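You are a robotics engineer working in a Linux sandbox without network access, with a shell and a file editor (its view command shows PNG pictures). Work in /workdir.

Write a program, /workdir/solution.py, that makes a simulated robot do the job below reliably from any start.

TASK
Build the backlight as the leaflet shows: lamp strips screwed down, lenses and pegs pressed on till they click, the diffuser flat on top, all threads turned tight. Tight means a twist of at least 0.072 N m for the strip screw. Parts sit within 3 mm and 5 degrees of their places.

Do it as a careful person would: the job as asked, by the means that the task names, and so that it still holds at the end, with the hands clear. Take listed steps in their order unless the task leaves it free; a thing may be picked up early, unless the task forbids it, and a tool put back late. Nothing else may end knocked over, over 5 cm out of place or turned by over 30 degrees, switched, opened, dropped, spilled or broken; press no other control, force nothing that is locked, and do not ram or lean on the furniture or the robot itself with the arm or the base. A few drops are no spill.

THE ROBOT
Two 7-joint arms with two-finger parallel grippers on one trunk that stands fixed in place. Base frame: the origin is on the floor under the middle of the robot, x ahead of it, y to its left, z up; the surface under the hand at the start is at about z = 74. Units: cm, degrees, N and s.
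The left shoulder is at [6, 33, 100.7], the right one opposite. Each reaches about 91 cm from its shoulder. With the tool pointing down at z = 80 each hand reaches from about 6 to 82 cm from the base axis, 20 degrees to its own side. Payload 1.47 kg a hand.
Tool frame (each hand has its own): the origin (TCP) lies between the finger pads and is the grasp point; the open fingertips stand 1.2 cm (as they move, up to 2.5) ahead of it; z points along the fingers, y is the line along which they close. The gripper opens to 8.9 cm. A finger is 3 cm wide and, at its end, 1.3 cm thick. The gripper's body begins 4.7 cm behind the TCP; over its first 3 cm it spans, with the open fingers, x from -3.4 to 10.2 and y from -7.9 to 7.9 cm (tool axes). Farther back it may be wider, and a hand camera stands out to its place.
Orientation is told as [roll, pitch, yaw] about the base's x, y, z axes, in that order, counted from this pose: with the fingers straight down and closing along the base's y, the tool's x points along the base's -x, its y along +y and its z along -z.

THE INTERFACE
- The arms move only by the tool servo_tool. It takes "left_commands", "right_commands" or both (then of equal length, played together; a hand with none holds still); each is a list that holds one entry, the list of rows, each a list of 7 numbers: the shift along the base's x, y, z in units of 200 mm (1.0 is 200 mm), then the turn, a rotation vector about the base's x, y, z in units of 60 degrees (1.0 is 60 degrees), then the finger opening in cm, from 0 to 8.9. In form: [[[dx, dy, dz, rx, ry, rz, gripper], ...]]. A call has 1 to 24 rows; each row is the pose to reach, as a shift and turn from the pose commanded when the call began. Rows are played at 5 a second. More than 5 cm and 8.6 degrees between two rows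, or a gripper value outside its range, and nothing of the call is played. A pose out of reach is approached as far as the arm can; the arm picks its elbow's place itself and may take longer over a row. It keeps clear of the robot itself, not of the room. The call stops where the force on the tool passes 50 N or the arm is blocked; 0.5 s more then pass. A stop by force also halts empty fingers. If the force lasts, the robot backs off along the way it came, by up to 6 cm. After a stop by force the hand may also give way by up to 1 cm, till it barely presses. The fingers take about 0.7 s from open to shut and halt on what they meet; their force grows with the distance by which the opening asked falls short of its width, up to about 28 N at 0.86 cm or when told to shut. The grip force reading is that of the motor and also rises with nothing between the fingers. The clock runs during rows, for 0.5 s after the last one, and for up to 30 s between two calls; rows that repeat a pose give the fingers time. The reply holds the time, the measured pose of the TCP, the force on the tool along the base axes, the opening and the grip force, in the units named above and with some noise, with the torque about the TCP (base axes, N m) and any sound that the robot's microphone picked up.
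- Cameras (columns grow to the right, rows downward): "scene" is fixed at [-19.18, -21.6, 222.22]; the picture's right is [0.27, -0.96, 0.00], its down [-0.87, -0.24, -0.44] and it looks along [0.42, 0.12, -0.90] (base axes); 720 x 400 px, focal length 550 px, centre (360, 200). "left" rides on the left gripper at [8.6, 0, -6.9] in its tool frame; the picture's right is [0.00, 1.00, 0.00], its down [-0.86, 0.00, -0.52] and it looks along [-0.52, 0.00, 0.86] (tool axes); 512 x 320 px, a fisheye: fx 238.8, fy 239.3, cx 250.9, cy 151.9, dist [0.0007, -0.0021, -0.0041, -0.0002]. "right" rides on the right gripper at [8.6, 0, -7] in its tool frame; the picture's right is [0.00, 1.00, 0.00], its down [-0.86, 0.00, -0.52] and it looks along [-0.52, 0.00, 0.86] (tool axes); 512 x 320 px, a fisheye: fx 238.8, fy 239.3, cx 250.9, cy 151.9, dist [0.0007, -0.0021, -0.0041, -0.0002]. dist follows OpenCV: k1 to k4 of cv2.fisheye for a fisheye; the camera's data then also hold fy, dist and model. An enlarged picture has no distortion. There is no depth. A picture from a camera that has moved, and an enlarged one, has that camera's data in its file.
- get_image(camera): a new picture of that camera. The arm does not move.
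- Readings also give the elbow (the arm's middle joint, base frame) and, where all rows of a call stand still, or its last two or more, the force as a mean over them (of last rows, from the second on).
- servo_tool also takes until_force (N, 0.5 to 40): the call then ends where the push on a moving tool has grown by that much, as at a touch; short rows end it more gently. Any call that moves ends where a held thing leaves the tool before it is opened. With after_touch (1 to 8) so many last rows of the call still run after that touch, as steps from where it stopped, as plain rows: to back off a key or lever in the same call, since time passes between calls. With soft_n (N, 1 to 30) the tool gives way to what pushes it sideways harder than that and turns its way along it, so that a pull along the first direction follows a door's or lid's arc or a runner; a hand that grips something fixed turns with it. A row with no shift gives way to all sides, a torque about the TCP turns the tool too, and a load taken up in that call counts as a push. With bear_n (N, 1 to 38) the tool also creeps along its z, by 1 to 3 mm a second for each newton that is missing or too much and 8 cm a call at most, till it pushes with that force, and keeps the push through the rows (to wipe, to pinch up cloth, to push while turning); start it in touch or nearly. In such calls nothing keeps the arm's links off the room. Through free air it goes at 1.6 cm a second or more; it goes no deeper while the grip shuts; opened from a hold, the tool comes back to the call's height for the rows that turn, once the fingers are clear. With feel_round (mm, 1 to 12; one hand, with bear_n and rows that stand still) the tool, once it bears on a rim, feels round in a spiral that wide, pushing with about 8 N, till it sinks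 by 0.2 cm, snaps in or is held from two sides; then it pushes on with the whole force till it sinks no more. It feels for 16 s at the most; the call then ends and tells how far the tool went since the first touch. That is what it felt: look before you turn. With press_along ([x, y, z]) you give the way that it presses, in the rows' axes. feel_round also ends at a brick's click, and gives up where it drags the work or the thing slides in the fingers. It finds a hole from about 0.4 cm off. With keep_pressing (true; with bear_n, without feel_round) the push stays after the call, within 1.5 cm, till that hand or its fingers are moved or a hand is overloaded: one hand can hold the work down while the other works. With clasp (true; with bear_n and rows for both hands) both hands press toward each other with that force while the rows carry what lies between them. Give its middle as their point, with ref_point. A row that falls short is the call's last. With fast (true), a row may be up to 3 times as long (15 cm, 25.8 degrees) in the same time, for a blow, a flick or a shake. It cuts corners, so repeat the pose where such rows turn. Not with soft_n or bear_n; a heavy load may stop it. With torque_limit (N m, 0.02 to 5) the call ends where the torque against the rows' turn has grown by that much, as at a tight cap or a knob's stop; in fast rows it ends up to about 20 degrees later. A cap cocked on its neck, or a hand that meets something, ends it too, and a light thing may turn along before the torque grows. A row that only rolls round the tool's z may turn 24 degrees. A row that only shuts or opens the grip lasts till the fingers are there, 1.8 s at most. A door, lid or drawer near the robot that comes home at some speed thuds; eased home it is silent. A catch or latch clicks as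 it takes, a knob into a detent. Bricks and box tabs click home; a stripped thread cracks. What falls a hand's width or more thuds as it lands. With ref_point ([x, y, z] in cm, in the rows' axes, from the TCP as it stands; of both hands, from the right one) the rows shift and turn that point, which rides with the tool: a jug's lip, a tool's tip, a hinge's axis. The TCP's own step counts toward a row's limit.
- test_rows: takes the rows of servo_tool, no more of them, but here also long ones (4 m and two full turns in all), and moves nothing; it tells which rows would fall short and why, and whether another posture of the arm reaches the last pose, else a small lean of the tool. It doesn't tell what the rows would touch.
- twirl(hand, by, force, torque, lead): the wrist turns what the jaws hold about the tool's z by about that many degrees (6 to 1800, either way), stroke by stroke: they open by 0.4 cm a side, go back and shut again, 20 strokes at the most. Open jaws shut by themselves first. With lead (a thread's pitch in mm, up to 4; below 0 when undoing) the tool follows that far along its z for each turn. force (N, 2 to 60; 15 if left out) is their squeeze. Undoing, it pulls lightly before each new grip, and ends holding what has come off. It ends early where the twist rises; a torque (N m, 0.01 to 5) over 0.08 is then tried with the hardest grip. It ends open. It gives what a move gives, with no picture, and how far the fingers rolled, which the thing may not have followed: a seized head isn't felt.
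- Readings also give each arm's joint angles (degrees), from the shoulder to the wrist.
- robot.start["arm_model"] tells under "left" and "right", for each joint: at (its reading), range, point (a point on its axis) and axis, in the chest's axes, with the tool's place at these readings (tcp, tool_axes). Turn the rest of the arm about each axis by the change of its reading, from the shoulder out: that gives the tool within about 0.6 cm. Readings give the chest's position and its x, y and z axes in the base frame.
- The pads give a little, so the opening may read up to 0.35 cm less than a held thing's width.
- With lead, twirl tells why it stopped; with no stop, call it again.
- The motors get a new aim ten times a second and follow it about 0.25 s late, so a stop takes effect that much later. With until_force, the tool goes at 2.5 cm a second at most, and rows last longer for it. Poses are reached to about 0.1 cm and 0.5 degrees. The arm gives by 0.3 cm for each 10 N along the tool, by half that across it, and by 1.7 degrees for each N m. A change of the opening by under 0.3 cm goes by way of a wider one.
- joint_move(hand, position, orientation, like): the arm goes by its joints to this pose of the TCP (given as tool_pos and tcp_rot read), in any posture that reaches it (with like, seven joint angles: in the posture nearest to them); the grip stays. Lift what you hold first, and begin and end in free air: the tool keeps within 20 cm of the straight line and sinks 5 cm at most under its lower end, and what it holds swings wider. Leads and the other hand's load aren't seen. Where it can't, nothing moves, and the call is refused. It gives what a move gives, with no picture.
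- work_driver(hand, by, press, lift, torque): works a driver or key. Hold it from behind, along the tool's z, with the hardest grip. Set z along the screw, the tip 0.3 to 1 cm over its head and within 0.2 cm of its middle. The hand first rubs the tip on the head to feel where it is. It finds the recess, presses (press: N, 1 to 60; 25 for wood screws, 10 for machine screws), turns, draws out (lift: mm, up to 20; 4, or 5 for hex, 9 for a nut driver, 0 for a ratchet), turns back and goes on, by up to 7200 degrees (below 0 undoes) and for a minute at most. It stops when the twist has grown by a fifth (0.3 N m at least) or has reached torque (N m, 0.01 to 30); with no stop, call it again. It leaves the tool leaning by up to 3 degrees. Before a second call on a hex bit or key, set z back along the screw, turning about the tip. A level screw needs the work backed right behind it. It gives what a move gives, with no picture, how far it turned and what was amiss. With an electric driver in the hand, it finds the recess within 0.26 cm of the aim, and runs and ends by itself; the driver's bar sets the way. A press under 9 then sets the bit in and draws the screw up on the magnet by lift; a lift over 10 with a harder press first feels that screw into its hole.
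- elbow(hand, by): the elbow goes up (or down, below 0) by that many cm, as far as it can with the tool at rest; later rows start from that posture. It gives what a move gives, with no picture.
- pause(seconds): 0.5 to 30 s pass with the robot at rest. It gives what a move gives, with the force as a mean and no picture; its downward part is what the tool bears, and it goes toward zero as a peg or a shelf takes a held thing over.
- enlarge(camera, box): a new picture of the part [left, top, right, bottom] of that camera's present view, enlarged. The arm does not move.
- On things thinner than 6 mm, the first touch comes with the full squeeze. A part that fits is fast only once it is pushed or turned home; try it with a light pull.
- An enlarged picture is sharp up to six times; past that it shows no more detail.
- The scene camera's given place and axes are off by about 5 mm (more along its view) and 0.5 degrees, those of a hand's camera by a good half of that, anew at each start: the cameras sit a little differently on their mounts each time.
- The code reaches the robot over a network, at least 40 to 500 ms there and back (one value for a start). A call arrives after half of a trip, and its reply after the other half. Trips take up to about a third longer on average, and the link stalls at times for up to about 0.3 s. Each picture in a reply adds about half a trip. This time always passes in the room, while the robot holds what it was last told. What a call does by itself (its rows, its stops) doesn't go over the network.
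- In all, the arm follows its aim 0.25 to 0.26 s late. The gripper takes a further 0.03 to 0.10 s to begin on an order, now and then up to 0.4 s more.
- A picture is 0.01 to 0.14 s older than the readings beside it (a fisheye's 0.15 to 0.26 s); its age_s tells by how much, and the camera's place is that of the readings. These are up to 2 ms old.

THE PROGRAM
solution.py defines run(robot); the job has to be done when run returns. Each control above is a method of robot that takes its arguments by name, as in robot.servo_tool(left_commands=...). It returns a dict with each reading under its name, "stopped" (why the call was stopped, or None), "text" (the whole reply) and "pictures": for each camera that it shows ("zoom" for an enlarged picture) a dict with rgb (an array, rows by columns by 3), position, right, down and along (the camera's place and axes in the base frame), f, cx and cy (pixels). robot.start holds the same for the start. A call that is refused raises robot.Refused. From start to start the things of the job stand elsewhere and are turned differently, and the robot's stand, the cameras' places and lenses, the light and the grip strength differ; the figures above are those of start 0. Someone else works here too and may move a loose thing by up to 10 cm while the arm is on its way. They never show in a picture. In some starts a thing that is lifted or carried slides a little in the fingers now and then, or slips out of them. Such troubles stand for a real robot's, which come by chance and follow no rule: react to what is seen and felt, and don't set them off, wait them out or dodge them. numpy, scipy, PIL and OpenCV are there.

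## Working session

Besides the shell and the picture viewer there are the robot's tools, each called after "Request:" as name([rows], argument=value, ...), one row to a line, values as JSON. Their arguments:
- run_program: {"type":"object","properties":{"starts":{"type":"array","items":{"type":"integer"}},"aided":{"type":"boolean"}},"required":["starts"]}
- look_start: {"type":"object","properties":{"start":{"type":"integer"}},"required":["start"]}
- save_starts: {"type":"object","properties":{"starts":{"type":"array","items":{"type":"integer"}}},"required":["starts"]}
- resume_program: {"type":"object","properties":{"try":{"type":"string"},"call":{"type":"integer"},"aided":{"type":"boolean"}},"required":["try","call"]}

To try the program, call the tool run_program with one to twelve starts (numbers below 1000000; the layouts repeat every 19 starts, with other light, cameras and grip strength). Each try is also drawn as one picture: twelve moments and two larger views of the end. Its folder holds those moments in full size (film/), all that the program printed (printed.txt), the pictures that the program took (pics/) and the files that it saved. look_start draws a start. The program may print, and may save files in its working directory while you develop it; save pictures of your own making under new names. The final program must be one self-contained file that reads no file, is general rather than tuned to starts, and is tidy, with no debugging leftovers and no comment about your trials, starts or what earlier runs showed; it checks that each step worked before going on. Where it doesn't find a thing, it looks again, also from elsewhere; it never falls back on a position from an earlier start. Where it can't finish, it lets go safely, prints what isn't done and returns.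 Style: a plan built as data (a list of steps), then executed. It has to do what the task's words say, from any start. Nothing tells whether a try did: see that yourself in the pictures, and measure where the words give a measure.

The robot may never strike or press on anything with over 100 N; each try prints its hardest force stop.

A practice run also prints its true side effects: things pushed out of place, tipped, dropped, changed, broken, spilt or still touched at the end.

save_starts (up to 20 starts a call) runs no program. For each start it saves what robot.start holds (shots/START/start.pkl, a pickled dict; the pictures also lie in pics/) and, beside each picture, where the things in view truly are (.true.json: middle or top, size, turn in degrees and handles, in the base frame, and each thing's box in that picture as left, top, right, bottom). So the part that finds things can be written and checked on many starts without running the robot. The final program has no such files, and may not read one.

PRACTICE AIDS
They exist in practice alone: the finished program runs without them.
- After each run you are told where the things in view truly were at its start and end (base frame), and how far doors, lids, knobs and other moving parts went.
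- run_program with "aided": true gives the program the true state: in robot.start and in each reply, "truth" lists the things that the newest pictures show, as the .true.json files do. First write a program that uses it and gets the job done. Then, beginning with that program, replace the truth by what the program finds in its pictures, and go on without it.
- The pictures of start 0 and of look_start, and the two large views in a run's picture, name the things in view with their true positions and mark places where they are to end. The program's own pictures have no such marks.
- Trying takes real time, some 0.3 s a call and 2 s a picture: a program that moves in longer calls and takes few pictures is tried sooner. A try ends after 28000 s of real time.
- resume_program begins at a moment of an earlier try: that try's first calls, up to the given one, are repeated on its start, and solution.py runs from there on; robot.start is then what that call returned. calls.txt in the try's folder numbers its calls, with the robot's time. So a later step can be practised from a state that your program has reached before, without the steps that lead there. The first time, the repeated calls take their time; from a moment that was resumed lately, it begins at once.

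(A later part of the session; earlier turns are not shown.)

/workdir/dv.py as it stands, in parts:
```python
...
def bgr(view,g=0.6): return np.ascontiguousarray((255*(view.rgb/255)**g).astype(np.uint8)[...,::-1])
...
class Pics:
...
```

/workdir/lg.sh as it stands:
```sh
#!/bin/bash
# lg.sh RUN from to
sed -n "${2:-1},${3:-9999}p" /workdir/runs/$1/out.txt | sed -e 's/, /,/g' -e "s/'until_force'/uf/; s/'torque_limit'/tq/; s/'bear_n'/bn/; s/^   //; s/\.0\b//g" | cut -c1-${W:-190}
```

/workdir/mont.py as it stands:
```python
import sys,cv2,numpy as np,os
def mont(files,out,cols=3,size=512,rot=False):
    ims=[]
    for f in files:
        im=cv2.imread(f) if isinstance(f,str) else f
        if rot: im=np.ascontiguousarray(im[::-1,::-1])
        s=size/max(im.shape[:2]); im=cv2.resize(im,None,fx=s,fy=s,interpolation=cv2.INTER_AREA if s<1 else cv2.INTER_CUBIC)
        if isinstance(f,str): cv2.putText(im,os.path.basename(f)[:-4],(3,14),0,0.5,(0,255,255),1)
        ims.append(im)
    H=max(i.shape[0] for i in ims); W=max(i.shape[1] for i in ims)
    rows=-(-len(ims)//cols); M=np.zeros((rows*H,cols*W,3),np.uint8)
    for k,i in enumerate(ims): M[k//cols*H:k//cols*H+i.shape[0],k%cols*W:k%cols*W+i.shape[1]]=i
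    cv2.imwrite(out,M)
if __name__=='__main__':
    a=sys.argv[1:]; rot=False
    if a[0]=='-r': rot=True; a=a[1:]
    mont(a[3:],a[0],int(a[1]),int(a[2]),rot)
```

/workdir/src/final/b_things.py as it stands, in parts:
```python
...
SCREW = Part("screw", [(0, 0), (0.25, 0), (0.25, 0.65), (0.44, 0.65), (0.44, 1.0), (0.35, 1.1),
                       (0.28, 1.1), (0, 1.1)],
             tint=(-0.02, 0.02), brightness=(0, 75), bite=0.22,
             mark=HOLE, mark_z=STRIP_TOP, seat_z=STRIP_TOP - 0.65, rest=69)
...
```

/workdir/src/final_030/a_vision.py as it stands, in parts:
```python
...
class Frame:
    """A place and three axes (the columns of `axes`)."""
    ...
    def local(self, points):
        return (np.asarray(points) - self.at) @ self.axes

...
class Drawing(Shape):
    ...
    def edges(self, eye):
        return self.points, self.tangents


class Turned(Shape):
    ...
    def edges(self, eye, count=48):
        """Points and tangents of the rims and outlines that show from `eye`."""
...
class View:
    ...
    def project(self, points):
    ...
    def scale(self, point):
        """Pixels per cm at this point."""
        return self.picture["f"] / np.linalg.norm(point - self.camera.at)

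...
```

```bash
cd /workdir && cat src/sel.py src/t9.py; grep -n "def straddle" -A62 src/final_029/f_steps.py; cat src/t5.py
```

```text
STARTS={3: [48.23, 20.4, 99.15], 8: [45.71, 20.99, 104.65], 5: [45.07, 10.56, 101.68], 17: [38.28, 8.23, 107.99], 9: [38.6, 25.53, 109.07], 2: [43.0, 17.11, 100.76], 11: [43.16, 16.72, 101.27], 13: [36.3, 14.69, 109.09], 6: [46.37, 22.94, 99.85], 14: [51.6, 9.14, 101.59], 7: [43.8, 14.94, 105.35], 0: [47.43, 46.19, 108.36], 10: [46.56, 26.21, 99.36], 18: [40.28, 22.79, 104.77], 15: [58.31, 32.33, 101.22], 12: [40.53, 22.35, 106.21], 16: [42.48, 18.36, 104.37], 4: [46.36, 33.07, 105.83], 1: [47.23, 43.34, 100.68]}
def which(job):
    p=np.array(job.robot.start['left_tool_pos']); return min(STARTS,key=lambda k:np.linalg.norm(p-STARTS[k]))
def once(f,*a):
    def step(job):
        try: f(job,*a)
        except Mishap as m:
            log('X MISHAP',m)
            with suppress(Mishap): job.let_go()
    return ('exp',step,())
def tr(arm,at,name,r=2):
    T=arm.zoom(at,6).picture['truth']
    return [(t['centre'],t['yaw'],t['tilt'],t['foot_top_z'][0]) for t in T if name in t['name'] and apart(t['centre'],at)<r]
ATTEMPTS=3
def dev_tight(job,arm,hole): log('X screw',tr(arm,hole,'screw'),[(t['centre'],t['yaw']) for t in arm.zoom(hole,9).picture['truth'] if 'pan' in t['name']])
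def ladder(job):
    for tq in .16,.22,.3,.45:
        job.aim_driver(4.5); job.right.drive(tq); job.right.shift(Z*3,step=1); dev_tight(job,job.right,job.pan([0,4.5,0]))
def first(job):
    job.take_driver()
    for tq in .05,.08:
      for k in range(2):
        job.aim_driver(4.5); t=job.right.drive(tq); job.right.shift(Z*3,step=1); dev_tight(job,job.right,job.pan([0,4.5,0]))
        if t: break
def put(job,part,tag):
    log('X held',tr(job.active,(job.active.tool@job.active.held).at,part.name,2),(job.active.tool@job.active.held).at)
    at=(job.active.tool@job.active.held).at
    job.set_down(job.active); log('X',tag,tr(job.active,job.sightings[-1].frame.at,part.name,5))
def invert(job):
    b=LENS.bite; LENS.bite=0.02
    try: a=job.fetch(LENS,job.pan([-8,0,0]))
    finally: LENS.bite=b
    a.held=a.held@Frame(axes=INVERTED[0]); job.hand_over(a); put(job,LENS,'inverted')
def topple(job,part,lean):
    global grasps_of
    g0=grasps_of
    grasps_of=lambda p,f:[g for g in g0(p,f) if g.purpose=='fit' and abs(g.tool.local(f.at)[0]+1.2)<.1]
    try: a=job.fetch(part,job.pan([-8,0,0]))
    finally: grasps_of=g0
    axes=leaning(job.pan.yaw+180,lean); bay=job.pan(BAYS[0])
    a.carry(Frame(bay+Z*3.5-axes@a.held.at,axes),job.clear_height)
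    a.shift(Z*-1.8,step=1.0,until_force=3) or a.shift(Z*-2,step=.12,until_force=2)
    job.sightings.append(Sighting(part,a.tool@a.held,1.0))
    a.release(a.opening+PLAY); a.move(back(a.tool,4),step=1.5); log('X toppled',tr(a,bay,part.name,5))
def right_it(job,part,x):
    job.fetch(part,job.pan([x,0,0])); put(job,part,'righted')
def dev_filter(job,plan):
    k=which(job)
    if k in (1,6):
        job.wanted.update({STRIP:0,SCREW:0,PEG:0,LENS:1})
        return [plan[0],once(invert),once(right_it,LENS,10),once(invert),once(right_it,LENS,-10)]
    job.wanted.update({STRIP:1,SCREW:1,PEG:0,LENS:0})
    if k in (15,18): job.wanted[STRIP]=0
    if k in (15,18): return [plan[0],once(topple,SCREW,-55),once(right_it,SCREW,10),once(topple,SCREW,-55),once(right_it,SCREW,-10)]
    if k in (16,10): return [plan[0],plan[1],plan[3],once(first),once(ladder),plan[7]]
    return [plan[0],plan[1],plan[3],plan[5],plan[7]]
211:    def straddle(self, arm, hole, yaw):
212-        """Sets the open fingertips down on the strip, either side of the screw; gives its height."""
213-        arm.follow([np.r_[arm.pose[:5], yaw]], swing=20)
214-        arm.settle(downward(hole + Z * (tip_length(2) + 0.25), yaw))
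215-        arm.shift(Z * -0.5, step=0.1, until_force=1.5)
216-        return arm.tool.at[2] - tip_length(2)
217-
218-    def tighten(self, lane):
219-        """Turns the screw by its head, stroke by stroke, till it is down and resists the twist."""
220-        self.find_pan()
221-        hole, apart_by = self.pan([0, lane, STRIP_TOP]), 2 * SCREW.radius + PLAY
222-        arm = self.use(self.arm_for(hole))
223-        first = arm.outward(hole) + STROKE / 2
224-        start = downward(hole + Z * (tip_length(2) + 0.25), first)
225-        arm.travel(back(start, HOVER), 0, apart_by)
226-        check(self.reach_in(arm, start) < 0.15, "the fingers met the screw's head")
227-        strokes, tight = 0, False
228-        for _ in range(16):
229-            strip_height = self.straddle(arm, hole, first)
230-            if strokes >= 9 and (tight := arm.feels_twist(TIGHT)) or strokes == 12:
231-                break
232-            if strokes >= 9:
233-                arm.shift(Z * 0.25)
234-                self.straddle(arm, hole, first)
235-            arm.set_grip(0)
236-            log("   stroke", strokes, arm.tool.at - hole, "w", arm.opening, "G", arm.reply[arm.side + "_grip_force"], np.array(arm.force))  #D
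237-            if abs(arm.opening - 2 * SCREW.radius) < 0.15:
238-                arm.follow([np.r_[hole[:2], arm.pose[2:5], first - STROKE]], swing=20, rest=0, bear_n=2)
239-                strokes += 1
240-            arm.set_grip(apart_by)
241-            arm.shift(Z * 0.25)
242-        check(strokes >= 9, "its head slips from the fingers")
243-        dev_tight(self, arm, hole)  #D
244-        arm.shift(Z * 1.2)
245-        arm.set_grip(0)
246-        arm.shift(Z * -1.2, step=0.1, until_force=1.5)
247-        head = arm.tool.at[2] - tip_length(0) - strip_height
248-        log("   head", head, tight)  #D
249-        arm.shift(Z * 4)
250-        self.find_pan()
251-        check(abs(head - 0.45) < 0.17, "its head is not down on the strip")
252-        if not tight:
253-            print("A screw is as tight as the fingers can turn it; its twist was not confirmed.")
254-
255-    # The diffuser
256-
257-    def seat(self):
258-        """The diffuser's frame when it lies on the pan, with its near edge at the right."""
259-        return self.pan @ Frame(Z * (PAN_RIM + DIFFUSER_THICKNESS), turn(Z * 180))
260-
261-    def swing_out(self):
262-        """Takes the right hand to where it changes between pointing down and lying flat."""
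263-        self.right.travel(downward(self.right.shoulder + [29, -25, 0], -190), 0, OPEN)
264-
265-    def pick_diffuser(self, plate):
266-        """Hooks a finger under the near edge, raises that a little, and shuts the hand on it."""
267-        arm = self.use(self.right)
268-        self.swing_out()
269-        before = under(plate @ Frame(X * -3.5), HOOK_SLOPE, OPEN)
270-        arm.move(before.moved(Z * 8))
271-        near = sight(arm.zoom(plate(X * -6), 30), DIFFUSER, plate, 3, 0.5)
272-        check(near and apart(near.at, plate.at) < 0.7, "it was moved while the hand came")
273-        hooked = under(plate.moved(Z * -0.3), HOOK_SLOPE, OPEN)
def truth_of(arm,word,at):
    T=[t for t in arm.zoom(at,5).picture['truth'] if word in t['name']]
    return [(t['centre'],t['yaw'],t['tilt'],t['foot_top_z']) for t in T if apart(t['centre'],at)<3]
def dev_tight(job,arm,hole):
    if which(job) not in (7,8): return
    log('TIGHT',truth_of(arm,'screw',hole))
    first=arm.outward(hole)+60
    arm.follow([np.r_[arm.pose[:5],first]],swing=23); arm.settle(downward(hole+Z*(tip_length(1)+0.1),first))
    arm.set_grip(0); M=[]
    for k in range(8):
        arm.follow([np.r_[hole[:2],arm.pose[2:5],first-(0,3,6,10,15,30,60,90)[k]]],rest=3)
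        M.append(arm.reply[arm.side+'_moment'][2])
    log('TIGHT M',M,'grip',arm.reply[arm.side+'_grip_force'],np.array(arm.reply[arm.side+'_contact_force']))
    arm.set_grip(1.7); log('TIGHT',truth_of(arm,'screw',hole))
    if job.wanted[SCREW]==0:
        r=arm.robot.twirl(hand=arm.side,by=60,force=28,torque=0.12,lead=0.8); arm.read(r); log('TIGHT',r['text'][:400].replace('\n','|'))
        log('TIGHT',truth_of(arm,'screw',hole))
ATTEMPTS=4
```

```bash
cd /workdir && grep -n "drive\|X screw\|aim" runs/032_start16/out.txt | cut -c1-420; echo; grep -n "drive\|X screw\|aim" runs/032_start10/out.txt | cut -c1-330
```

```text
85:   aim [-0.16, 0.6, 19.64] 0.26
87:   drive 0.05 [48.42, -20.77, 95.4, 2.5, -1.0, -118.5] 2.95 the bit has found no recess 330.1 ['turned: 131.0', 'stopped: the bit has found no recess']
88:X screw [([48.8, -20.9, 75.3], -174.0, 0, 74.7)] [([44.3, -20.7, 76.0], -92.0)]
93:   aim [-1.33, 0.29, 19.61] -0.03
95:   drive 0.05 [49.28, -21.71, 95.13, 1.3, -1.7, -66.6] 2.95 the bit has left its recess 362.6 ['turned: 40.0', 'stopped: the bit has left its recess']
96:X screw [([48.8, -20.8, 75.2], 119.0, 0, 74.7)] [([44.3, -20.7, 76.0], -92.0)]
101:   aim [-1.61, 0.38, 19.58] -0.03
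103:   drive 0.08 [49.62, -21.36, 94.95, 2.8, -1.6, -119.9] 2.95 None 437.4 ['turned: 353.0']
104:X screw [([48.8, -20.8, 75.2], 1.0, 0, 74.7)] [([44.3, -20.7, 76.0], -92.0)]
109:   aim [-0.86, 0.87, 19.6] 0.02
111:   drive 0.08 [48.23, -21.12, 95.4, 2.5, -2.7, -128.3] 2.95 None 503.7 ['turned: 634.0']
112:X screw [([48.8, -20.8, 75.1], 57.0, 0, 74.5)] [([44.3, -20.7, 76.0], -92.0)]
119:   aim [-1.6, 0.55, 19.56] -0.04
121:   drive 0.16 [48.6, -21.85, 95.29, 1.9, -4.9, -115.8] 2.95 it turns freely and follows no thread 583.0 ['turned: 908.0', 'stopped: it turns freely and follows no thread']
122:X screw [([48.8, -20.8, 75.1], -22.0, 0, 74.5)] [([44.3, -20.7, 76.0], -92.0)]
127:   aim [-1.75, 0.42, 19.5] -0.06
129:   drive 0.22 [48.31, -20.84, 94.65, 1.5, -4.9, -118.6] 2.95 the bit has left its recess 651.1 ['turned: 468.0', 'stopped: the bit has left its recess']
130:X screw [([48.8, -20.8, 74.9], -161.0, 0, 74.4)] [([44.3, -20.7, 76.0], -92.0)]
135:   aim [-2.28, 0.39, 19.37] -0.12
137:   drive 0.3 [48.86, -20.85, 95.06, 1.7, -7.8, -117.0] 2.95 it turns freely and follows no thread 704.6 ['turned: 363.0', 'stopped: it turns freely and follows no thread']
138:X screw [([48.8, -20.8, 74.9], -161.0, 0, 74.4)] [([44.3, -20.7, 76.0], -92.0)]
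143:X MISHAP the screwdriver has slid in the fingers
152:== put the screwdriver back ()

87:   aim [-0.06, 0.17, 19.59] 0.23
89:   drive 0.05 [42.39, -25.29, 95.55, 0.8, -1.9, -173.6] 2.93 None 312.8 ['turned: 663.0']
90:X screw [([42.7, -25.4, 75.2], -78.0, 0, 74.6)] [([38.2, -25.3, 76.0], -92.0)]
95:   aim [-0.88, 0.05, 19.51] -0.08
97:   drive 0.05 [42.36, -25.84, 94.61, 0.1, -1.6, -59.5] 2.95 the bit has found no recess 364.4 ['turned: 141.0', 'stopped: the bit has found no recess']
98:X screw [([42.7, -25.4, 75.1], 34.0, 0, 74.6)] [([38.2, -25.3, 76.0], -92.0)]
103:   aim [-1.19, 0.11, 19.46] -0.05
105:   drive 0.08 [41.65, -25.39, 95.02, 1.5, -2.3, -181.9] 2.95 None 446.4 ['turned: 413.0']
106:X screw [([42.7, -25.4, 75.1], 99.0, 0, 74.5)] [([38.2, -25.2, 76.0], -92.0)]
111:   aim [-1.77, 0.36, 19.34] -0.1
113:   drive 0.08 [43.79, -25.88, 94.69, -0.2, -3.1, -64.2] 2.95 the bit has left its recess 481.1 ['turned: 41.0', 'stopped: the bit has left its recess']
114:X screw [([42.7, -25.4, 75.1], 36.0, 0, 74.5)] [([38.2, -25.2, 76.0], -92.0)]
121:   aim [-2.06, 0.6, 19.3] -0.05
123:   drive 0.16 [43.82, -25.69, 94.72, 2.0, -3.1, -179.3] 2.95 the bit has found no recess 528.0 ['turned: 120.0', 'stopped: the bit has found no recess']
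124:X screw [([42.7, -25.4, 75.0], -85.0, 0, 74.5)] [([38.2, -25.2, 76.0], -92.0)]
129:   aim [-0.93, 0.3, 19.3] -0.01
131:   drive 0.22 [42.54, -24.7, 94.88, 1.5, -4.5, -140.3] 2.95 None 614.9 ['turned: 662.0']
132:X screw [([42.7, -25.4, 75.0], -57.0, 0, 74.4)] [([38.2, -25.2, 76.0], -92.0)]
137:   aim [-1.75, 0.02, 19.16] -0.14
139:   drive 0.3 [42.71, -25.95, 94.46, 0.5, -5.0, -92.0] 2.95 the twist has grown 647.0 ['turned: 40.0', 'stopped: the twist has grown']
140:X screw [([42.7, -25.4, 74.9], -168.0, 0, 74.4)] [([38.2, -25.2, 76.0], -92.0)]
145:   aim [-2.05, 0.1, 19.11] -0.05
147:   drive 0.45 [43.66, -25.56, 94.41, 0.6, -5.4, -18.9] 2.95 the twist has grown 679.2 ['turned: 5.0', 'stopped: the twist has grown']
148:X screw [([42.7, -25.4, 74.9], 175.0, 0, 74.4)] [([38.2, -25.2, 76.0], -92.0)]
150:== put the screwdriver back ()
```

```bash
cd /workdir && n=$(grep -n "cannot get at" runs/032_start18/out.txt | head -1 | cut -d: -f1); W=200 ./lg.sh 032_start18 $((n-22)) $((n+3)); ls runs/032_start18; grep -n "test_rows" runs/032_start18/calls.txt | head -20 | cut -c1-300
```

```text
hover screw [35,37] [0.35,0.59] [42.31,2.37,75.37] y-86.6 t83 d [-0.02,0,0] TRUE [42.3,2.6] [74.5,76] -172 69
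> l {uf: 4} [42.19,4.67,78.99,-0.1,-0.2,94] F [-0.9,0.3,0.2] w 1.31 
settled 0 [-0.03,-0.05,-0.03,0.1,0.2,-0.1]
> l {uf: 3} [42.12,4.71,77.43,0.2,0.2,94] F [-1.3,-0.2,0.6] w 1.31 
settled 5 [-0.03,0.02,0.06,0,-0.1,0.2]
settled 4 [0.03,-0.05,0,0.1,-0.1,0.3]
grasp 0.39 0.5 [-1.85,0,2.1]
> l {uf: 4.5} [42.16,4.28,80.44,0.2,-0.2,93.7] F [-1.2,-0.4,-0.1] w 0.39 
sight screw [38] [0.41] [-0.16,0.01,0] y0 t0 d [-0.16,0.01,0]
meeting [-0.16,-0.01,-0]
> r {uf: 4} [42.36,-0.3,93.21,0.6,38.3,-89.8] F [0.6,0.9,0.2] w 1.64 
settled 1 [-0.03,-0.05,-0.02,0.43,-0.15,0.03]
> r {uf: 3} [42.32,0.55,91.93,0.7,38.6,-89.6] F [0.1,0.1,-0.9] w 1.64 
settled 1 [0.05,-0,-0.03,-0.17,-0.25,-0.07]
grasp 0.87 0.88 [-1.12,-0,2.3]
X held [([42.3,3,90.8],-166,24,90.1)] [42.32,2.88,90.94]
> r {uf: 3} [42.95,3.26,78.9,-0,0.2,44.2] F [0.2,-0.2,-0.7] w 0.87 
> r {uf: 2} [43.05,3.27,77.96,-0,0.2,44.2] F [1.1,0,1.4] w 0.87 STOP
X righted [([41.9,2.1,75.3],-38,69,74.5)]
-- done; call 117 t 238.1 rt 262
== exp ()
identify screw [41] [0.67] [41.67,1.84,75.44] y-131.8 t69 TRUE [41.9,2.1] [74.5,76] -38 69
X MISHAP the hand cannot get at it
> r {uf: 5} [37.48,-2.4,93.03,-0.1,-19,44.6] F [-0.2,0.1,0] w 8.89 
-- done; call 120 t 245 rt 268
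== exp ()
calls.txt
film
film.png
fits.pkl
out.txt
pics
pics.pkl
printed.txt
solution.py
states.txt
58:58 120.3 s test_rows
77:77 164.4 s test_rows
80:80 169.7 s test_rows
124:124 256.5 s test_rows
125:125 256.9 s test_rows
146:146 296.7 s test_rows
153:153 311.7 s test_rows
162:162 329.3 s test_rows
170:170 346.0 s test_rows
```

```bash
cd /workdir && n=$(grep -n "refused 31" runs/032_start6/out.txt | head -1 | cut -d: -f1); W=200 ./lg.sh 032_start6 $((n-26)) $((n+12)); grep -n "refused" runs/03[12]*/out.txt | grep -v "refused 0" | cut -c1-220
```

```text
 true [(32.2,-3.5,74,0),(65.6,-14.1,74,0),(66.5,15.2,74,0),(65.7,-27.7,74,0)]
identify lens [20] [0.96] [32.86,1.08,74.63] y0 t0 TRUE [32.9,1] [74,74.9] 17 0
grasp right fit yaw 160 lean 0 at [0,0,2.48] play 0.8 cost 0.05 crowd 0 refused 0
sight lens [21] [0.82] [32.61,1.14,74.63] y0 t0 d [-0.24,0.06,0] TRUE [32.9,1] [74,74.9] 17 0
   fits [(0,0.91),(2,0.92),(180,0.72)]
hover lens [20,21] [0.94,0.88] [32.82,1.07,74.35] y0 t0 d [-0.03,-0.01,-0.28] TRUE [32.9,1] [74,74.9] 17 0
> r {uf: 4} [32.81,1.09,78.24,0.1,0.2,159.8] F [0.4,-0.8,0.4] w 2.57 
settled 2 [-0.01,0,-0.03,0,0.1,-0.1]
> r {uf: 3} [32.77,1.02,76.83,0.1,-0.1,160.2] F [0.4,-1,0.4] w 2.57 
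settled 4 [-0.02,0.05,-0.03,0,0.1,-0.2]
grasp 1.74 1.76 [0.03,0,2.51]
> r {uf: 4.5} [32.95,1.03,79.96,0,-0.1,159.7] F [0.5,0.2,0.2] w 1.74 
sight lens [22] [0.64] [0.12,0.11,0] y0 t0 d [0.12,0.11,0]
meeting [-0.06,-0.15,-0]
> l {uf: 4} [47.12,-3.29,91.91,-3.5,75.2,86.5] F [0.5,0.4,-0.4] w 2.55 
settled 0 [-0.02,0,0.05,0.18,-0.03,0.29]
> l {uf: 3} [47.17,-4.69,91.61,-3.1,75.2,87.1] F [-0.8,2.1,1.8] w 2.55 
settled 5 [-0.03,0.02,0.05,-0.02,-0.13,-0.01]
grasp 1.77 1.76 [-0.03,-0,2.39]
X held [([47.1,-7.5,90.8],172,105,89.5)] [47.11,-7.07,90.98]
> l {uf: 3} [47.25,-7.42,79.07,-0.2,0.3,-44.3] F [0.8,0.7,-0.1] w 1.77 
> l {uf: 2} [47.26,-7.48,78.01,-0.2,0.3,-44.3] F [-0.1,0.2,0.8] w 1.77 STOP
X inverted [([47.3,-7.5,75.3],13,180,74.9)]
-- done; call 80 t 158.2 rt 175
== exp ()
identify lens [25] [0.98] [47.17,-7.46,75.51] y0 t180 TRUE [47.3,-7.5] [74.9,75.8] 13 180
grasp right hand over yaw -40 lean 0 at [0,0,2.48] play 0.8 cost 0.4 crowd 0 refused 31
sight lens [26] [0.9] [47.13,-7.46,75.51] y0 t180 d [-0.05,0.01,0] TRUE [47.3,-7.5] [74.9,75.8] 13 180
   fits [(180,0.93),(0,0.47),(12,0.61)]
hover lens [25,26] [0.61,0.85] [47.09,-7.4,75.41] y0 t180 d [-0.09,0.06,-0.1] TRUE [47.3,-7.5] [74.9,75.8] 13 180
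> r {uf: 4} [47.15,-7.4,79.39,-0.1,0,-40] F [0.2,-0.6,-0.7] w 2.57 
settled 0 [-0.06,-0,0,0.1,-0,0]
> r {uf: 3} [47.11,-7.51,77.94,0.4,0.2,-40] F [-0.3,0.5,0.2] w 2.57 
settled 4 [-0.02,-0.01,-0.04,0.1,-0,0]
grasp 1.76 1.76 [-0.01,0,2.52]
> r {uf: 4.5} [47.02,-7.55,80.86,0.4,0.2,-40] F [-0.5,-0.5,-0.5] w 1.76 
> r {} [47.25,-9.47,91.35,101.2,-0.5,0.2] F [0.7,0,-0.2] w 1.76 STOP the right forearm leant on something,up to 21 N stops so far: 1 stopped in row 16 (right hand): the arm was blocked (forearm on som
X MISHAP stopped in row 16 (right hand): the arm was blocked (forearm on something outside); the commanded pose is now the measured one
> r {uf: 5} [47.2,-12.32,90.65,101,-0.3,0.2] F [0.1,-0.4,-1.2] w 1.76  the right forearm leant on something,up to 11 N stops so far: 1
runs/031_start15/out.txt:76:   grasp right fit yaw 180.0 lean 0 at [0.0, 0.0, 2.28] play 0.8 cost 0.24 crowd 0.0 refused 2
runs/031_start6/out.txt:66:   grasp right hand over yaw 84.82 lean 0 at [-1.61, -0.0, 2.18] play 0.8 cost 0.89 crowd 0.0 refused 1
runs/032_start15/out.txt:82:   grasp right fit yaw 180.0 lean 0 at [-1.2, 0.0, 2.28] play 0.8 cost 0.6 crowd 0.0 refused 3
runs/032_start18/out.txt:73:   grasp left move yaw -1.46 lean -46 at [-1.28, 0.0, 2.18] play 0.8 cost 3.24 crowd 0.27 refused 1
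runs/032_start6/out.txt:44:   grasp right hand over yaw -40.0 lean 0 at [0.0, 0.0, 2.48] play 0.8 cost 0.4 crowd 0.0 refused 31
```

```bash
cd /workdir && n=$(grep -n "fell short" runs/032_start1/out.txt | head -1 | cut -d: -f1); W=200 ./lg.sh 032_start1 $((n-14)) $((n+8)); tail -25 runs/031_start9/out.txt | cut -c1-200; cat kin.py | head -60
```

```text
 true [(42.9,28.9,74.4,0),(57.9,6.5,74,0),(50.9,41,74,0),(56.9,11.2,74,0),(61.8,30.5,74,0),(27.5,34,74,0),(62.8,26,74,0),(57.8,39.6,74,0)]
  seen peg 
 true [(46.3,41,74,0),(32,39.7,74,0),(42.4,24.2,74.4,0),(36.4,28.8,74.4,0)]
identify lens [24] [0.98] [27.57,34.04,74.63] y0 t0 TRUE [27.5,34] [74,74.9] -130 0
grasp right fit yaw 180 lean 0 at [-0.9,0,2.48] play 0.8 cost 0.37 crowd 0.01 refused 0
sight lens [25] [0.89] [27.3,34.07,74.63] y0 t0 d [-0.27,0.03,0] TRUE [27.5,34] [74,74.9] -130 0
   fits [(0,0.94),(1,0.94),(180,0.69)]
hover lens [24,25] [0.92,0.91] [27.52,34.05,74.35] y0 t0 d [-0.05,0.02,-0.28] TRUE [27.5,34] [74,74.9] -130 0
> r {uf: 4} [26.6,34.11,78.36,0.2,-0.1,180] F [-0.4,0.5,0.6] w 2.53 
settled 0 [0.02,-0.06,-0.03,-0.2,0.1,0]
> r {uf: 3} [26.54,34.01,76.85,-0.4,0.1,180] F [0.1,0.1,0.1] w 2.53 
settled 1 [-0.03,-0.02,-0.01,0.4,-0.1,0]
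grasp 1.8 1.76 [-0.87,-0,2.49]
> r {uf: 4.5} [26.64,34.15,79.83,-0.2,-0.4,180] F [0.4,0.4,-0.2] w 1.8 
X MISHAP the right arm fell short
> r {uf: 5} [26.57,34.06,88.63,0.1,0,180] F [-0.4,-1.4,0] w 1.8 
> r {uf: 3} [40.19,3.79,79.05,-0.4,0.1,47.1] F [-0.9,0.5,0.5] w 1.8 
> r {uf: 2} [40.3,3.88,77.73,-0.4,0.1,47.1] F [1,-0.1,0.8] w 1.8 STOP
-- done; call 65 t 133 rt 144
== exp ()
identify lens [26] [0.74] [39.63,3.29,75.23] y0 t0 TRUE [39.7,3.2] [74.9,75.8] 98 0
grasp right fit yaw 50 lean 0 at [0,0,2.42] play 0.8 cost 0 crowd 0 refused 0
sight lens [27] [0.79] [39.8,3.24,75.23] y0 t0 d [0.17,-0.05,0] TRUE [39.7,3.2] [74.9,75.8] 98 0
  File "solution.py", line 1806, in run
    while plan and carry_out(job, *plan[0]):
                   ~~~~~~~~~^^^^^^^^^^^^^^^
  File "solution.py", line 1789, in carry_out
    step(job, *arguments)
    ~~~~^^^^^^^^^^^^^^^^^
  File "solution.py", line 1596, in tighten
    self.aim_driver(lane)
    ~~~~~~~~~~~~~~~^^^^^^
  File "solution.py", line 1578, in aim_driver
    bit = sight(arm.zoom(expected.at + Z, 9), BIT, expected, 4, 0.4)
  File "solution.py", line 725, in sight
    fits = [refine([view], shape, guess, turns=[Z] * (len(postures) > 1), blurs=(2.0, 1.2))
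            ~~~~~~^^^^^^^^^^^^^^^^^^^^^^^^^^^^^^^^^^^^^^^^^^^^^^^^^^^^^^^^^^^^^^^^^^^^^^^^^
  File "solution.py", line 314, in refine
    outlines = [shape.edges(frame.local(view.camera.at)) for view in views]
                ~~~~~~~~~~~^^^^^^^^^^^^^^^^^^^^^^^^^^^^^
  File "solution.py", line 161, in edges
    return tuple(map(self.SPINDLE, super().edges(self.SPINDLE.local(eye))))
                                   ~~~~~~~~~~~~~^^^^^^^^^^^^^^^^^^^^^^^^^
  File "solution.py", line 149, in edges
    rays = points + unit(eye - points) * np.linspace(0.03, 3, 60)[:, None, None]
                         ~~~~^~~~~~~~
ValueError: operands could not be broadcast together with shapes (3,) (0,) 

import pickle,numpy as np
from scipy.spatial.transform import Rotation as Rot
UP=np.array([0,0,1.]); DOWN=np.diag([-1.,1.,-1.])
S=pickle.load(open('/workdir/shots/4/start.pkl','rb'))
def fk(side,q):
    m=S['arm_model'][side]; R=np.eye(3); t=np.array([0,0,100.7]); P=[];A=[]
    for p,a,q0,qi in zip(m['point'],m['axis'],m['at'],q):
        p=np.array(p);a=np.array(a); P.append(R@p+t); A.append(R@a)
        r=Rot.from_rotvec(a*(qi-q0),degrees=True).as_matrix(); t=t+R@(p-r@p); R=R@r
    return R@m['tcp']+t,R@np.array(m['tool_axes']).T,np.array(P),np.array(A)
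def ik(side,q,p,R,n=60):
    q=np.array(q,float); lo,hi=np.array(S['arm_model'][side]['range']).T
    for i in range(n):
        p0,R0,P,A=fk(side,q); e=np.r_[p-p0,30*Rot.from_matrix(R@R0.T).as_rotvec()]
        if np.linalg.norm(e)<0.01: break
        J=np.vstack([np.cross(A,p0-P).T,30*A.T]); e*=min(1,5/np.linalg.norm(e))
        q=np.clip(q+np.degrees(J.T@np.linalg.solve(J@J.T+np.eye(6)*2,e)),lo,hi)
    return q,np.linalg.norm(e)
def pad(head,th,psi,flip=1):
    a=np.array([np.cos(np.radians(head)),np.sin(np.radians(head)),0]); b=np.cross(UP,a); th,psi=np.radians([th,psi])
    at=a*np.cos(th)-UP*np.sin(th); n=a*np.sin(th)+UP*np.cos(th); z=at*np.cos(psi)+b*np.sin(psi)
    return np.c_[flip*np.cross(n,z),flip*n,z]
def axes(rpy): return Rot.from_euler('xyz',rpy,degrees=True).as_matrix()@DOWN
if __name__=='__main__':
  for plate,pan in(([38,-47.1,0],[38.2,-15.7]),([38.9,-43.9,-8],[37.3,-11]),([42.7,-38.1,3],[39.3,-5.4]),([43.9,-58.7,5],[42.3,-26])):
    for flip in(1,-1):
      for psi in(20,40):
        print(plate,flip,psi)
        h=plate[2]; E=np.array([plate[0]-17.45*np.cos(np.radians(h)),plate[1]-17.45*np.sin(np.radians(h)),77])
        q=np.array(S['arm_model']['right']['at']); q[6]=(150 if flip==1 else 0)
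        q,_=ik('right',q,E+[5,-12,10],axes([0,0,-70 if flip==1 else 110]),200)
        F=np.array([pan[0],pan[1]-17.45,77.2])
        for p,R in((E,pad(h,50,psi,flip)),(E+[1,0,10],pad(h,17,psi,flip)),(E+[8,0,18],pad(45,17,psi,flip)),(F+[0,1,10],pad(90,17,psi,flip)),(F,pad(90,58,psi,flip))):
            q,e=ik('right',q,p-R[:,2]*1.5,R,200); P=fk('right',q)[2]
            print('   ',q.round(),round(e,2),'elbow',P[3].round(),'wrist',P[4].round(),'cam',(p-R[:,2]*9+R[:,0]*10).round())
```

```bash
cd /workdir && cat dv.py; grep -H "identify screw\|hover screw" runs/03[0-2]*/out.txt | sed -e 's/, /,/g' | grep -v "] 0$" | cut -c1-190; grep -H "identify screw" runs/03[0-2]*/out.txt | sed -e 's/, /,/g' | grep "] -\?[0-9]* 0$" | wc -l
```

```text
import sys,pickle,glob,time,os; sys.path.insert(0,'/workdir')
for _f in sorted(glob.glob('/workdir/src/final/[a-f]_*.py')): exec(compile(open(_f).read(),_f,'exec'))
from mont import mont
def log(*a): pass
def note(*a): pass
def bgr(view,g=0.6): return np.ascontiguousarray((255*(view.rgb/255)**g).astype(np.uint8)[...,::-1])
def draw(view,shape,frame,im=None,col=(0,0,255),g=0.6):
    im=bgr(view,g) if im is None else im
    P,_=shape.edges(frame.local(view.camera.at))
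    for u,v in view.project(frame(P)):
        if abs(u)<2000 and abs(v)<2000: cv2.circle(im,(int(u*16),int(v*16)),18,col,-1,cv2.LINE_AA,4)
    return im
def loadall(f):
    out=[]
    if not os.path.exists(f): return out
    with open(f,'rb') as h:
        while True:
            try: out.append(pickle.load(h))
            except Exception: return out
def rundir(run): return glob.glob(f'/workdir/runs/{run}')[0] if '_' in run else run
class Pics:
    def __init__(s,run): s.d={p['id']:p for p in loadall(rundir(run)+'/pics.pkl')}; s.fits=loadall(rundir(run)+'/fits.pkl')
    def __getitem__(s,i):
        p=dict(s.d[i]); p['rgb']=cv2.imdecode(p['rgb'],1); return View(p,p['fix'] if np.ndim(p['fix']) else np.zeros(6))
def shape_of(n): return Drawing(circles=[(*h,.25) for h in PAN_HOLES]) if n=='PAN_MARKS' else globals()[n.upper()]
runs/030_start15/out.txt:   identify screw [39] [0.95] [57.92,14.36,74.88] y0.0 t0 TRUE [57.9,14.3] [74.0,75.1] -166.0 0
runs/030_start15/out.txt:   hover screw [39,40] [0.91,0.66] [57.92,14.39,74.85] y0.0 t0 d [-0.01,0.03,-0.04] TRUE [57.9,14.3] [74.0,75.1] -166.0 0
runs/030_start15/out.txt:   identify screw [42] [0.96] [41.53,2.08,75.76] y0.0 t0 TRUE [41.5,2.0] [74.9,76.0] -112.0 0
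runs/030_start15/out.txt:   hover screw [42,43] [0.9,0.85] [41.51,2.12,75.73] y0.0 t0 d [-0.02,0.03,-0.04] TRUE [41.5,2.0] [74.9,76.0] -112.0 0
runs/030_start16/out.txt:   identify screw [35] [0.96] [48.8,25.07,74.84] y0.0 t0 TRUE [48.8,25.0] [74.0,75.1] 122.0 0
runs/030_start16/out.txt:   hover screw [35,36] [0.9,0.87] [48.83,25.07,74.84] y0.0 t0 d [0.03,0.0,0.0] TRUE [48.8,25.0] [74.0,75.1] 122.0 0
runs/030_start18/out.txt:   identify screw [39] [0.95] [61.1,-0.49,74.86] y0.0 t0 TRUE [61.2,-0.5] [74.0,75.1] -42.0 0
runs/030_start18/out.txt:   hover screw [39,40] [0.94,0.81] [61.11,-0.49,74.86] y0.0 t0 d [0.01,-0.0,0.0] TRUE [61.2,-0.5] [74.0,75.1] -42.0 0
runs/030_start18/out.txt:   identify screw [42] [0.95] [42.3,2.53,75.77] y0.0 t0 TRUE [42.4,2.5] [74.9,76.0] 78.0 0
runs/030_start18/out.txt:   hover screw [42,43] [0.95,0.83] [42.29,2.53,75.74] y0.0 t0 d [-0.01,0.0,-0.04] TRUE [42.4,2.5] [74.9,76.0] 78.0 0
runs/030_start4/out.txt:   identify screw [35] [0.94] [64.69,24.6,75.69] y0.0 t0 TRUE [64.7,24.6] [74.8,75.9] -156.0 0
runs/030_start4/out.txt:   hover screw [35,36] [0.89,0.7] [64.68,24.58,75.66] y0.0 t0 d [-0.01,-0.02,-0.04] TRUE [64.7,24.6] [74.8,75.9] -156.0 0
runs/030_start9/out.txt:   identify screw [43] [0.94] [64.26,-8.94,74.86] y0.0 t0 TRUE [64.2,-9.0] [74.0,75.1] -180.0 0
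runs/030_start9/out.txt:   hover screw [43,44] [0.94,0.78] [64.26,-8.94,74.86] y0.0 t0 d [0.0,-0.0,0.0] TRUE [64.2,-9.0] [74.0,75.1] -180.0 0
runs/031_start10/out.txt:   identify screw [35] [0.93] [64.87,9.03,75.69] y0.0 t0 TRUE [64.9,9.0] [74.8,75.9] -37.0 0
runs/031_start10/out.txt:   hover screw [35,36] [0.91,0.84] [64.87,9.05,75.66] y0.0 t0 d [0.0,0.01,-0.04] TRUE [64.9,9.0] [74.8,75.9] -37.0 0
runs/031_start15/out.txt:   identify screw [39] [0.94] [57.92,14.34,74.88] y0.0 t0 TRUE [57.9,14.3] [74.0,75.1] -166.0 0
runs/031_start15/out.txt:   hover screw [39,40] [0.91,0.71] [57.89,14.34,74.85] y0.0 t0 d [-0.03,0.0,-0.04] TRUE [57.9,14.3] [74.0,75.1] -166.0 0
runs/031_start15/out.txt:   identify screw [42] [0.52] [41.43,1.89,75.73] y0.0 t0 TRUE [41.4,2.2] [74.5,76.0] 3.0 69
runs/031_start15/out.txt:   identify screw [47] [-1.44] [68.7,32.41,75.28] y0.0 t0
runs/031_start15/out.txt:   identify screw [48] [-1.32] [43.63,11.19,75.76] y0.0 t0
runs/031_start15/out.txt:   identify screw [69] [0.95] [61.08,-7.12,74.85] y0.0 t0 TRUE [61.1,-7.2] [74.0,75.1] 86.0 0
runs/031_start15/out.txt:   hover screw [69,70] [0.93,0.74] [61.1,-7.11,74.85] y0.0 t0 d [0.02,0.01,0.0] TRUE [61.1,-7.2] [74.0,75.1] 86.0 0
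runs/031_start16/out.txt:   identify screw [39] [0.8] [48.8,25.0,74.86] y0.0 t0 TRUE [48.8,25.0] [74.0,75.1] 122.0 0
runs/031_start16/out.txt:   hover screw [39,40] [0.81,0.86] [48.84,25.05,74.86] y0.0 t0 d [0.04,0.05,0.0] TRUE [48.8,25.0] [74.0,75.1] 122.0 0
runs/031_start18/out.txt:   identify screw [43] [0.96] [61.11,-0.49,74.86] y0.0 t0 TRUE [61.2,-0.5] [74.0,75.1] -42.0 0
runs/031_start18/out.txt:   hover screw [43,44] [0.93,0.81] [61.13,-0.49,74.86] y0.0 t0 d [0.02,0.0,0.0] TRUE [61.2,-0.5] [74.0,75.1] -42.0 0
runs/031_start18/out.txt:   identify screw [46] [0.54] [42.3,2.43,75.74] y0.0 t0 TRUE [42.3,2.8] [74.5,76.0] -170.0 69
runs/031_start18/out.txt:   identify screw [51] [0.54] [63.4,8.22,74.89] y0.0 t0 TRUE [63.7,8.3] [73.6,75.1] 142.0 69
runs/031_start18/out.txt:   identify screw [84] [0.57] [63.39,8.2,74.89] y0.0 t0 TRUE [63.7,8.3] [73.6,75.1] 142.0 69
runs/031_start18/out.txt:   hover screw [84,85] [0.5,0.38] [63.39,8.23,74.31] y0.0 t0 d [0.0,0.03,-0.59] TRUE [63.7,8.3] [73.6,75.1] 142.0 69
runs/031_start18/out.txt:   identify screw [102] [0.51] [43.13,1.15,75.74] y0.0 t0 TRUE [43.1,1.4] [74.5,76.0] 137.0 69
runs/031_start18/out.txt:   identify screw [107] [0.49] [43.14,1.21,75.74] y0.0 t0 TRUE [43.1,1.4] [74.5,76.0] 137.0 69
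runs/031_start18/out.txt:   identify screw [108] [0.49] [58.09,29.35,74.87] y-90.0 t90
runs/031_start18/out.txt:   identify screw [109] [0.51] [38.57,37.21,74.87] y-102.7 t90
runs/031_start18/out.txt:   identify screw [110] [0.49] [41.87,19.99,74.87] y-100.3 t90
runs/031_start18/out.txt:   identify screw [111] [0.34] [59.96,36.53,75.69] y0.0 t0
runs/031_start18/out.txt:   identify screw [112] [-1.99] [66.86,18.95,75.29] y0.0 t0
runs/031_start18/out.txt:   identify screw [113] [-0.05] [37.92,7.1,75.74] y0.0 t0
runs/031_start18/out.txt:   identify screw [114] [0.52] [53.37,-23.55,77.67] y-0.7 t90
runs/031_start18/out.txt:   identify screw [135] NONE
runs/031_start18/out.txt:   identify screw [140] [-1.19] [78.51,-37.82,74.47] y-85.3 t90
runs/031_start18/out.txt:   identify screw [141] [0.33] [59.95,36.52,75.66] y0.0 t0
runs/031_start18/out.txt:   identify screw [148] [0.37] [58.75,28.45,74.87] y-179.4 t90
runs/031_start18/out.txt:   identify screw [149] [0.38] [68.22,37.06,74.87] y-106.6 t90
runs/031_start18/out.txt:   identify screw [150] [0.56] [43.15,1.14,75.77] y0.0 t0 TRUE [43.1,1.4] [74.5,76.0] 137.0 69
runs/031_start18/out.txt:   hover screw [150,151] [0.3,0.36] [43.09,1.56,74.8] y0.0 t0 d [-0.06,0.42,-0.97] TRUE [43.1,1.4] [74.5,76.0] 137.0 69
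runs/031_start18/out.txt:   hover screw [150,152] [-0.89,0.5] [42.6,1.76,73.33] y0.0 t0 d [-0.49,0.21,-1.47] TRUE [43.1,1.4] [74.5,76.0] 137.0 69
runs/031_start18/out.txt:   hover screw [150,153] [-1.48,0.11] [42.45,1.67,74.83] y0.0 t0 d [-0.15,-0.09,1.5] TRUE [42.6,1.5] [74.5,76.0] 162.0 69
runs/031_start18/out.txt:   identify screw [155] [0.44] [42.5,1.23,75.77] y0.0 t0 TRUE [42.6,1.5] [74.5,76.0] 162.0 69
runs/031_start18/out.txt:   identify screw [156] [0.28] [69.09,22.88,74.87] y-166.9 t90
runs/031_start18/out.txt:   identify screw [157] [0.17] [45.02,18.66,75.29] y0.0 t0
runs/031_start18/out.txt:   identify screw [158] [0.31] [69.56,32.08,75.29] y0.0 t0
runs/031_start18/out.txt:   identify screw [159] [0.33] [42.64,19.65,74.87] y85.9 t90
runs/031_start18/out.txt:   identify screw [160] [-0.46] [70.95,-26.2,74.47] y-117.2 t90
runs/031_start18/out.txt:   identify screw [161] NONE
runs/031_start18/out.txt:   identify screw [194] [0.48] [42.27,2.68,75.35] y150.4 t90 TRUE [42.4,2.6] [74.5,76.0] -168.0 69
runs/031_start18/out.txt:   identify screw [195] [-1.9] [66.85,11.94,75.26] y0.0 t0
runs/031_start18/out.txt:   identify screw [196] [0.52] [42.5,1.15,75.77] y0.0 t0 TRUE [42.6,1.5] [74.5,76.0] 162.0 69
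runs/031_start4/out.txt:   identify screw [39] [0.95] [64.7,24.61,75.69] y0.0 t0 TRUE [64.7,24.6] [74.8,75.9] -156.0 0
runs/031_start4/out.txt:   hover screw [39,40] [0.84,0.68] [64.69,24.57,75.66] y0.0 t0 d [-0.01,-0.04,-0.04] TRUE [64.7,24.6] [74.8,75.9] -156.0 0
runs/031_start9/out.txt:   identify screw [39] [0.95] [64.24,-8.96,74.86] y0.0 t0 TRUE [64.2,-9.0] [74.0,75.1] -180.0 0
runs/031_start9/out.txt:   hover screw [39,40] [0.94,0.78] [64.25,-8.95,74.86] y0.0 t0 d [0.01,0.01,0.0] TRUE [64.2,-9.0] [74.0,75.1] -180.0 0
runs/032_start10/out.txt:   identify screw [35] [0.93] [64.9,9.02,75.7] y0.0 t0 TRUE [64.9,9.0] [74.8,75.9] -37.0 0
runs/032_start10/out.txt:   hover screw [35,36] [0.84,0.85] [64.84,9.03,75.67] y0.0 t0 d [-0.06,0.01,-0.04] TRUE [64.9,9.0] [74.8,75.9] -37.0 0
runs/032_start15/out.txt:   identify screw [32] [0.79] [57.95,14.42,74.87] y0.0 t0 TRUE [57.9,14.3] [74.0,75.1] -166.0 0
runs/032_start15/out.txt:   hover screw [32,33] [0.89,0.68] [57.93,14.37,74.84] y0.0 t0 d [-0.02,-0.06,-0.04] TRUE [57.9,14.3] [74.0,75.1] -166.0 0
runs/032_start15/out.txt:   identify screw [35] [0.67] [41.36,1.93,75.42] y-89.5 t69 TRUE [41.3,2.2] [74.5,76.0] 5.0 69
runs/032_start15/out.txt:   hover screw [35,36] [0.28,0.58] [41.35,1.98,75.35] y-96.4 t84 d [-0.01,0.05,-0.07] TRUE [41.3,2.2] [74.5,76.0] 5.0 69
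runs/032_start15/out.txt:   hover screw [35,37] [0.35,0.58] [41.37,2.02,75.35] y-96.4 t84 d [0.02,0.04,0.0] TRUE [41.3,2.2] [74.5,76.0] 5.0 69
runs/032_start15/out.txt:   identify screw [41] [0.54] [40.95,1.7,75.72] y-1.4 t17 TRUE [41.1,1.7] [74.5,76.0] 143.0 69
runs/032_start15/out.txt:   identify screw [46] [0.36] [52.28,11.17,74.84] y0.0 t0
runs/032_start15/out.txt:   identify screw [47] [0.45] [69.45,22.73,74.94] y-79.8 t69
runs/032_start15/out.txt:   identify screw [48] [0.34] [30.51,11.36,74.87] y0.0 t0
runs/032_start15/out.txt:   identify screw [69] [0.95] [61.1,-7.12,74.87] y0.0 t0 TRUE [61.1,-7.2] [74.0,75.1] 86.0 0
runs/032_start15/out.txt:   hover screw [69,70] [0.86,0.78] [61.05,-7.11,74.84] y0.0 t0 d [-0.05,0.01,-0.04] TRUE [61.1,-7.2] [74.0,75.1] 86.0 0
runs/032_start15/out.txt:   identify screw [72] [0.66] [40.24,3.16,75.42] y-159.6 t69 TRUE [40.5,3.2] [74.5,76.0] 116.0 69
runs/032_start15/out.txt:   hover screw [72,73] [0.32,0.56] [40.31,3.19,75.35] y-159.7 t82 d [0.07,0.02,-0.07] TRUE [40.5,3.2] [74.5,76.0] 116.0 69
runs/032_start15/out.txt:   hover screw [72,74] [0.41,0.56] [40.28,3.17,75.35] y-159.7 t82 d [-0.03,-0.02,0.0] TRUE [40.5,3.2] [74.5,76.0] 116.0 69
runs/032_start16/out.txt:   identify screw [35] [0.95] [48.78,25.05,74.86] y0.0 t0 TRUE [48.8,25.0] [74.0,75.1] 122.0 0
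runs/032_start16/out.txt:   hover screw [35,36] [0.81,0.87] [48.85,25.06,74.86] y0.0 t0 d [0.07,0.01,0.0] TRUE [48.8,25.0] [74.0,75.1] 122.0 0
runs/032_start18/out.txt:   identify screw [32] [0.96] [61.07,-0.51,74.86] y0.0 t0 TRUE [61.2,-0.5] [74.0,75.1] -42.0 0
runs/032_start18/out.txt:   hover screw [32,33] [0.88,0.82] [61.11,-0.49,74.86] y0.0 t0 d [0.04,0.02,0.0] TRUE [61.2,-0.5] [74.0,75.1] -42.0 0
runs/032_start18/out.txt:   identify screw [35] [0.64] [42.31,2.28,75.44] y-85.7 t69 TRUE [42.3,2.6] [74.5,76.0] -172.0 69
runs/032_start18/out.txt:   hover screw [35,36] [0.35,0.57] [42.33,2.37,75.37] y-86.0 t84 d [0.02,0.08,-0.07] TRUE [42.3,2.6] [74.5,76.0] -172.0 69
runs/032_start18/out.txt:   hover screw [35,37] [0.35,0.59] [42.31,2.37,75.37] y-86.6 t83 d [-0.02,0.0,0.0] TRUE [42.3,2.6] [74.5,76.0] -172.0 69
runs/032_start18/out.txt:   identify screw [41] [0.67] [41.67,1.84,75.44] y-131.8 t69 TRUE [41.9,2.1] [74.5,76.0] -38.0 69
runs/032_start18/out.txt:   identify screw [42] [0.64] [63.4,8.27,74.56] y178.5 t69 TRUE [63.7,8.3] [73.6,75.1] 142.0 69
runs/032_start18/out.txt:   hover screw [42,43] [0.64,0.73] [63.39,8.25,74.61] y179.8 t65 d [-0.01,-0.01,0.05] TRUE [63.7,8.3] [73.6,75.1] 142.0 69
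runs/032_start18/out.txt:   identify screw [44] [0.57] [42.5,2.21,75.77] y0.0 t0 TRUE [42.4,2.0] [74.5,76.0] 95.0 69
runs/032_start18/out.txt:   hover screw [44,45] [0.53,0.49] [42.48,2.24,75.17] y0.0 t0 d [-0.02,0.02,-0.6] TRUE [42.4,2.0] [74.5,76.0] 95.0 69
runs/032_start18/out.txt:   hover screw [44,46] [0.49,0.32] [42.57,2.24,73.62] y0.0 t0 d [0.1,0.0,-1.55] TRUE [42.4,2.0] [74.5,76.0] 95.0 69
runs/032_start18/out.txt:   hover screw [44,47] [0.5,0.28] [42.55,2.19,74.95] y0.0 t0 d [-0.02,-0.05,1.32] TRUE [42.6,1.8] [74.5,76.0] 108.0 69
runs/032_start18/out.txt:   hover screw [44,48] [0.29,0.16] [42.18,1.69,75.74] y0.0 t0 d [-0.37,-0.51,0.79] TRUE [42.6,1.8] [74.5,76.0] 108.0 69
runs/032_start4/out.txt:   identify screw [39] [0.93] [64.66,24.57,75.7] y0.0 t0 TRUE [64.7,24.6] [74.8,75.9] -156.0 0
runs/032_start4/out.txt:   hover screw [39,40] [0.93,0.67] [64.66,24.57,75.67] y0.0 t0 d [0.01,-0.0,-0.04] TRUE [64.7,24.6] [74.8,75.9] -156.0 0
runs/032_start9/out.txt:   identify screw [35] [0.85] [50.55,15.54,75.29] y0.0 t0 TRUE [50.5,15.5] [74.4,75.5] 169.0 0
runs/032_start9/out.txt:   hover screw [35,36] [0.87,0.75] [50.54,15.5,75.26] y0.0 t0 d [-0.01,-0.04,-0.04] TRUE [50.5,15.5] [74.4,75.5] 169.0 0
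0
```

```bash
cd /workdir && python3 - <<'E'
from dv import *
cases=[('032_start15',35),('032_start15',36),('032_start15',41),('032_start15',72),('032_start18',35),('032_start18',36),('032_start18',42),('032_start18',43),('032_start18',44),('032_start15',69),('032_start15',70),('031_start18',102)]
ims=[]
P={r:Pics(r) for r,_ in cases}
for r,i in cases:
    v=P[r][i]
    f=[x for x in P[r].fits if x[1]=='screw' and x[2][-1]==i and x[0] in('identify','hover')][-1]
    F=Frame(f[3],f[4]); u=v.project(F.at); s=v.scale(F.at); h=int(1.1*s)
    im=bgr(v,0.5); M=np.array([[300/(2*h),0,150-u[0]*300/(2*h)],[0,300/(2*h),150-u[1]*300/(2*h)]])
    im=cv2.warpAffine(im,M,(300,300),flags=cv2.INTER_CUBIC)
    pts,_=SCREW.edges(F.local(v.camera.at))
    for q in v.project(F(pts))@M[:,:2].T+M[:,2]: cv2.circle(im,tuple(np.int32(q)),1,(0,0,255),-1)
    cv2.putText(im,f'{r[4:]} {i} s={s:.0f}',(3,14),0,.45,(0,255,255),1)
    ims.append(im)
mont(ims,'tmp/scr.png',4,300)
E
```

```text
(no output)
```

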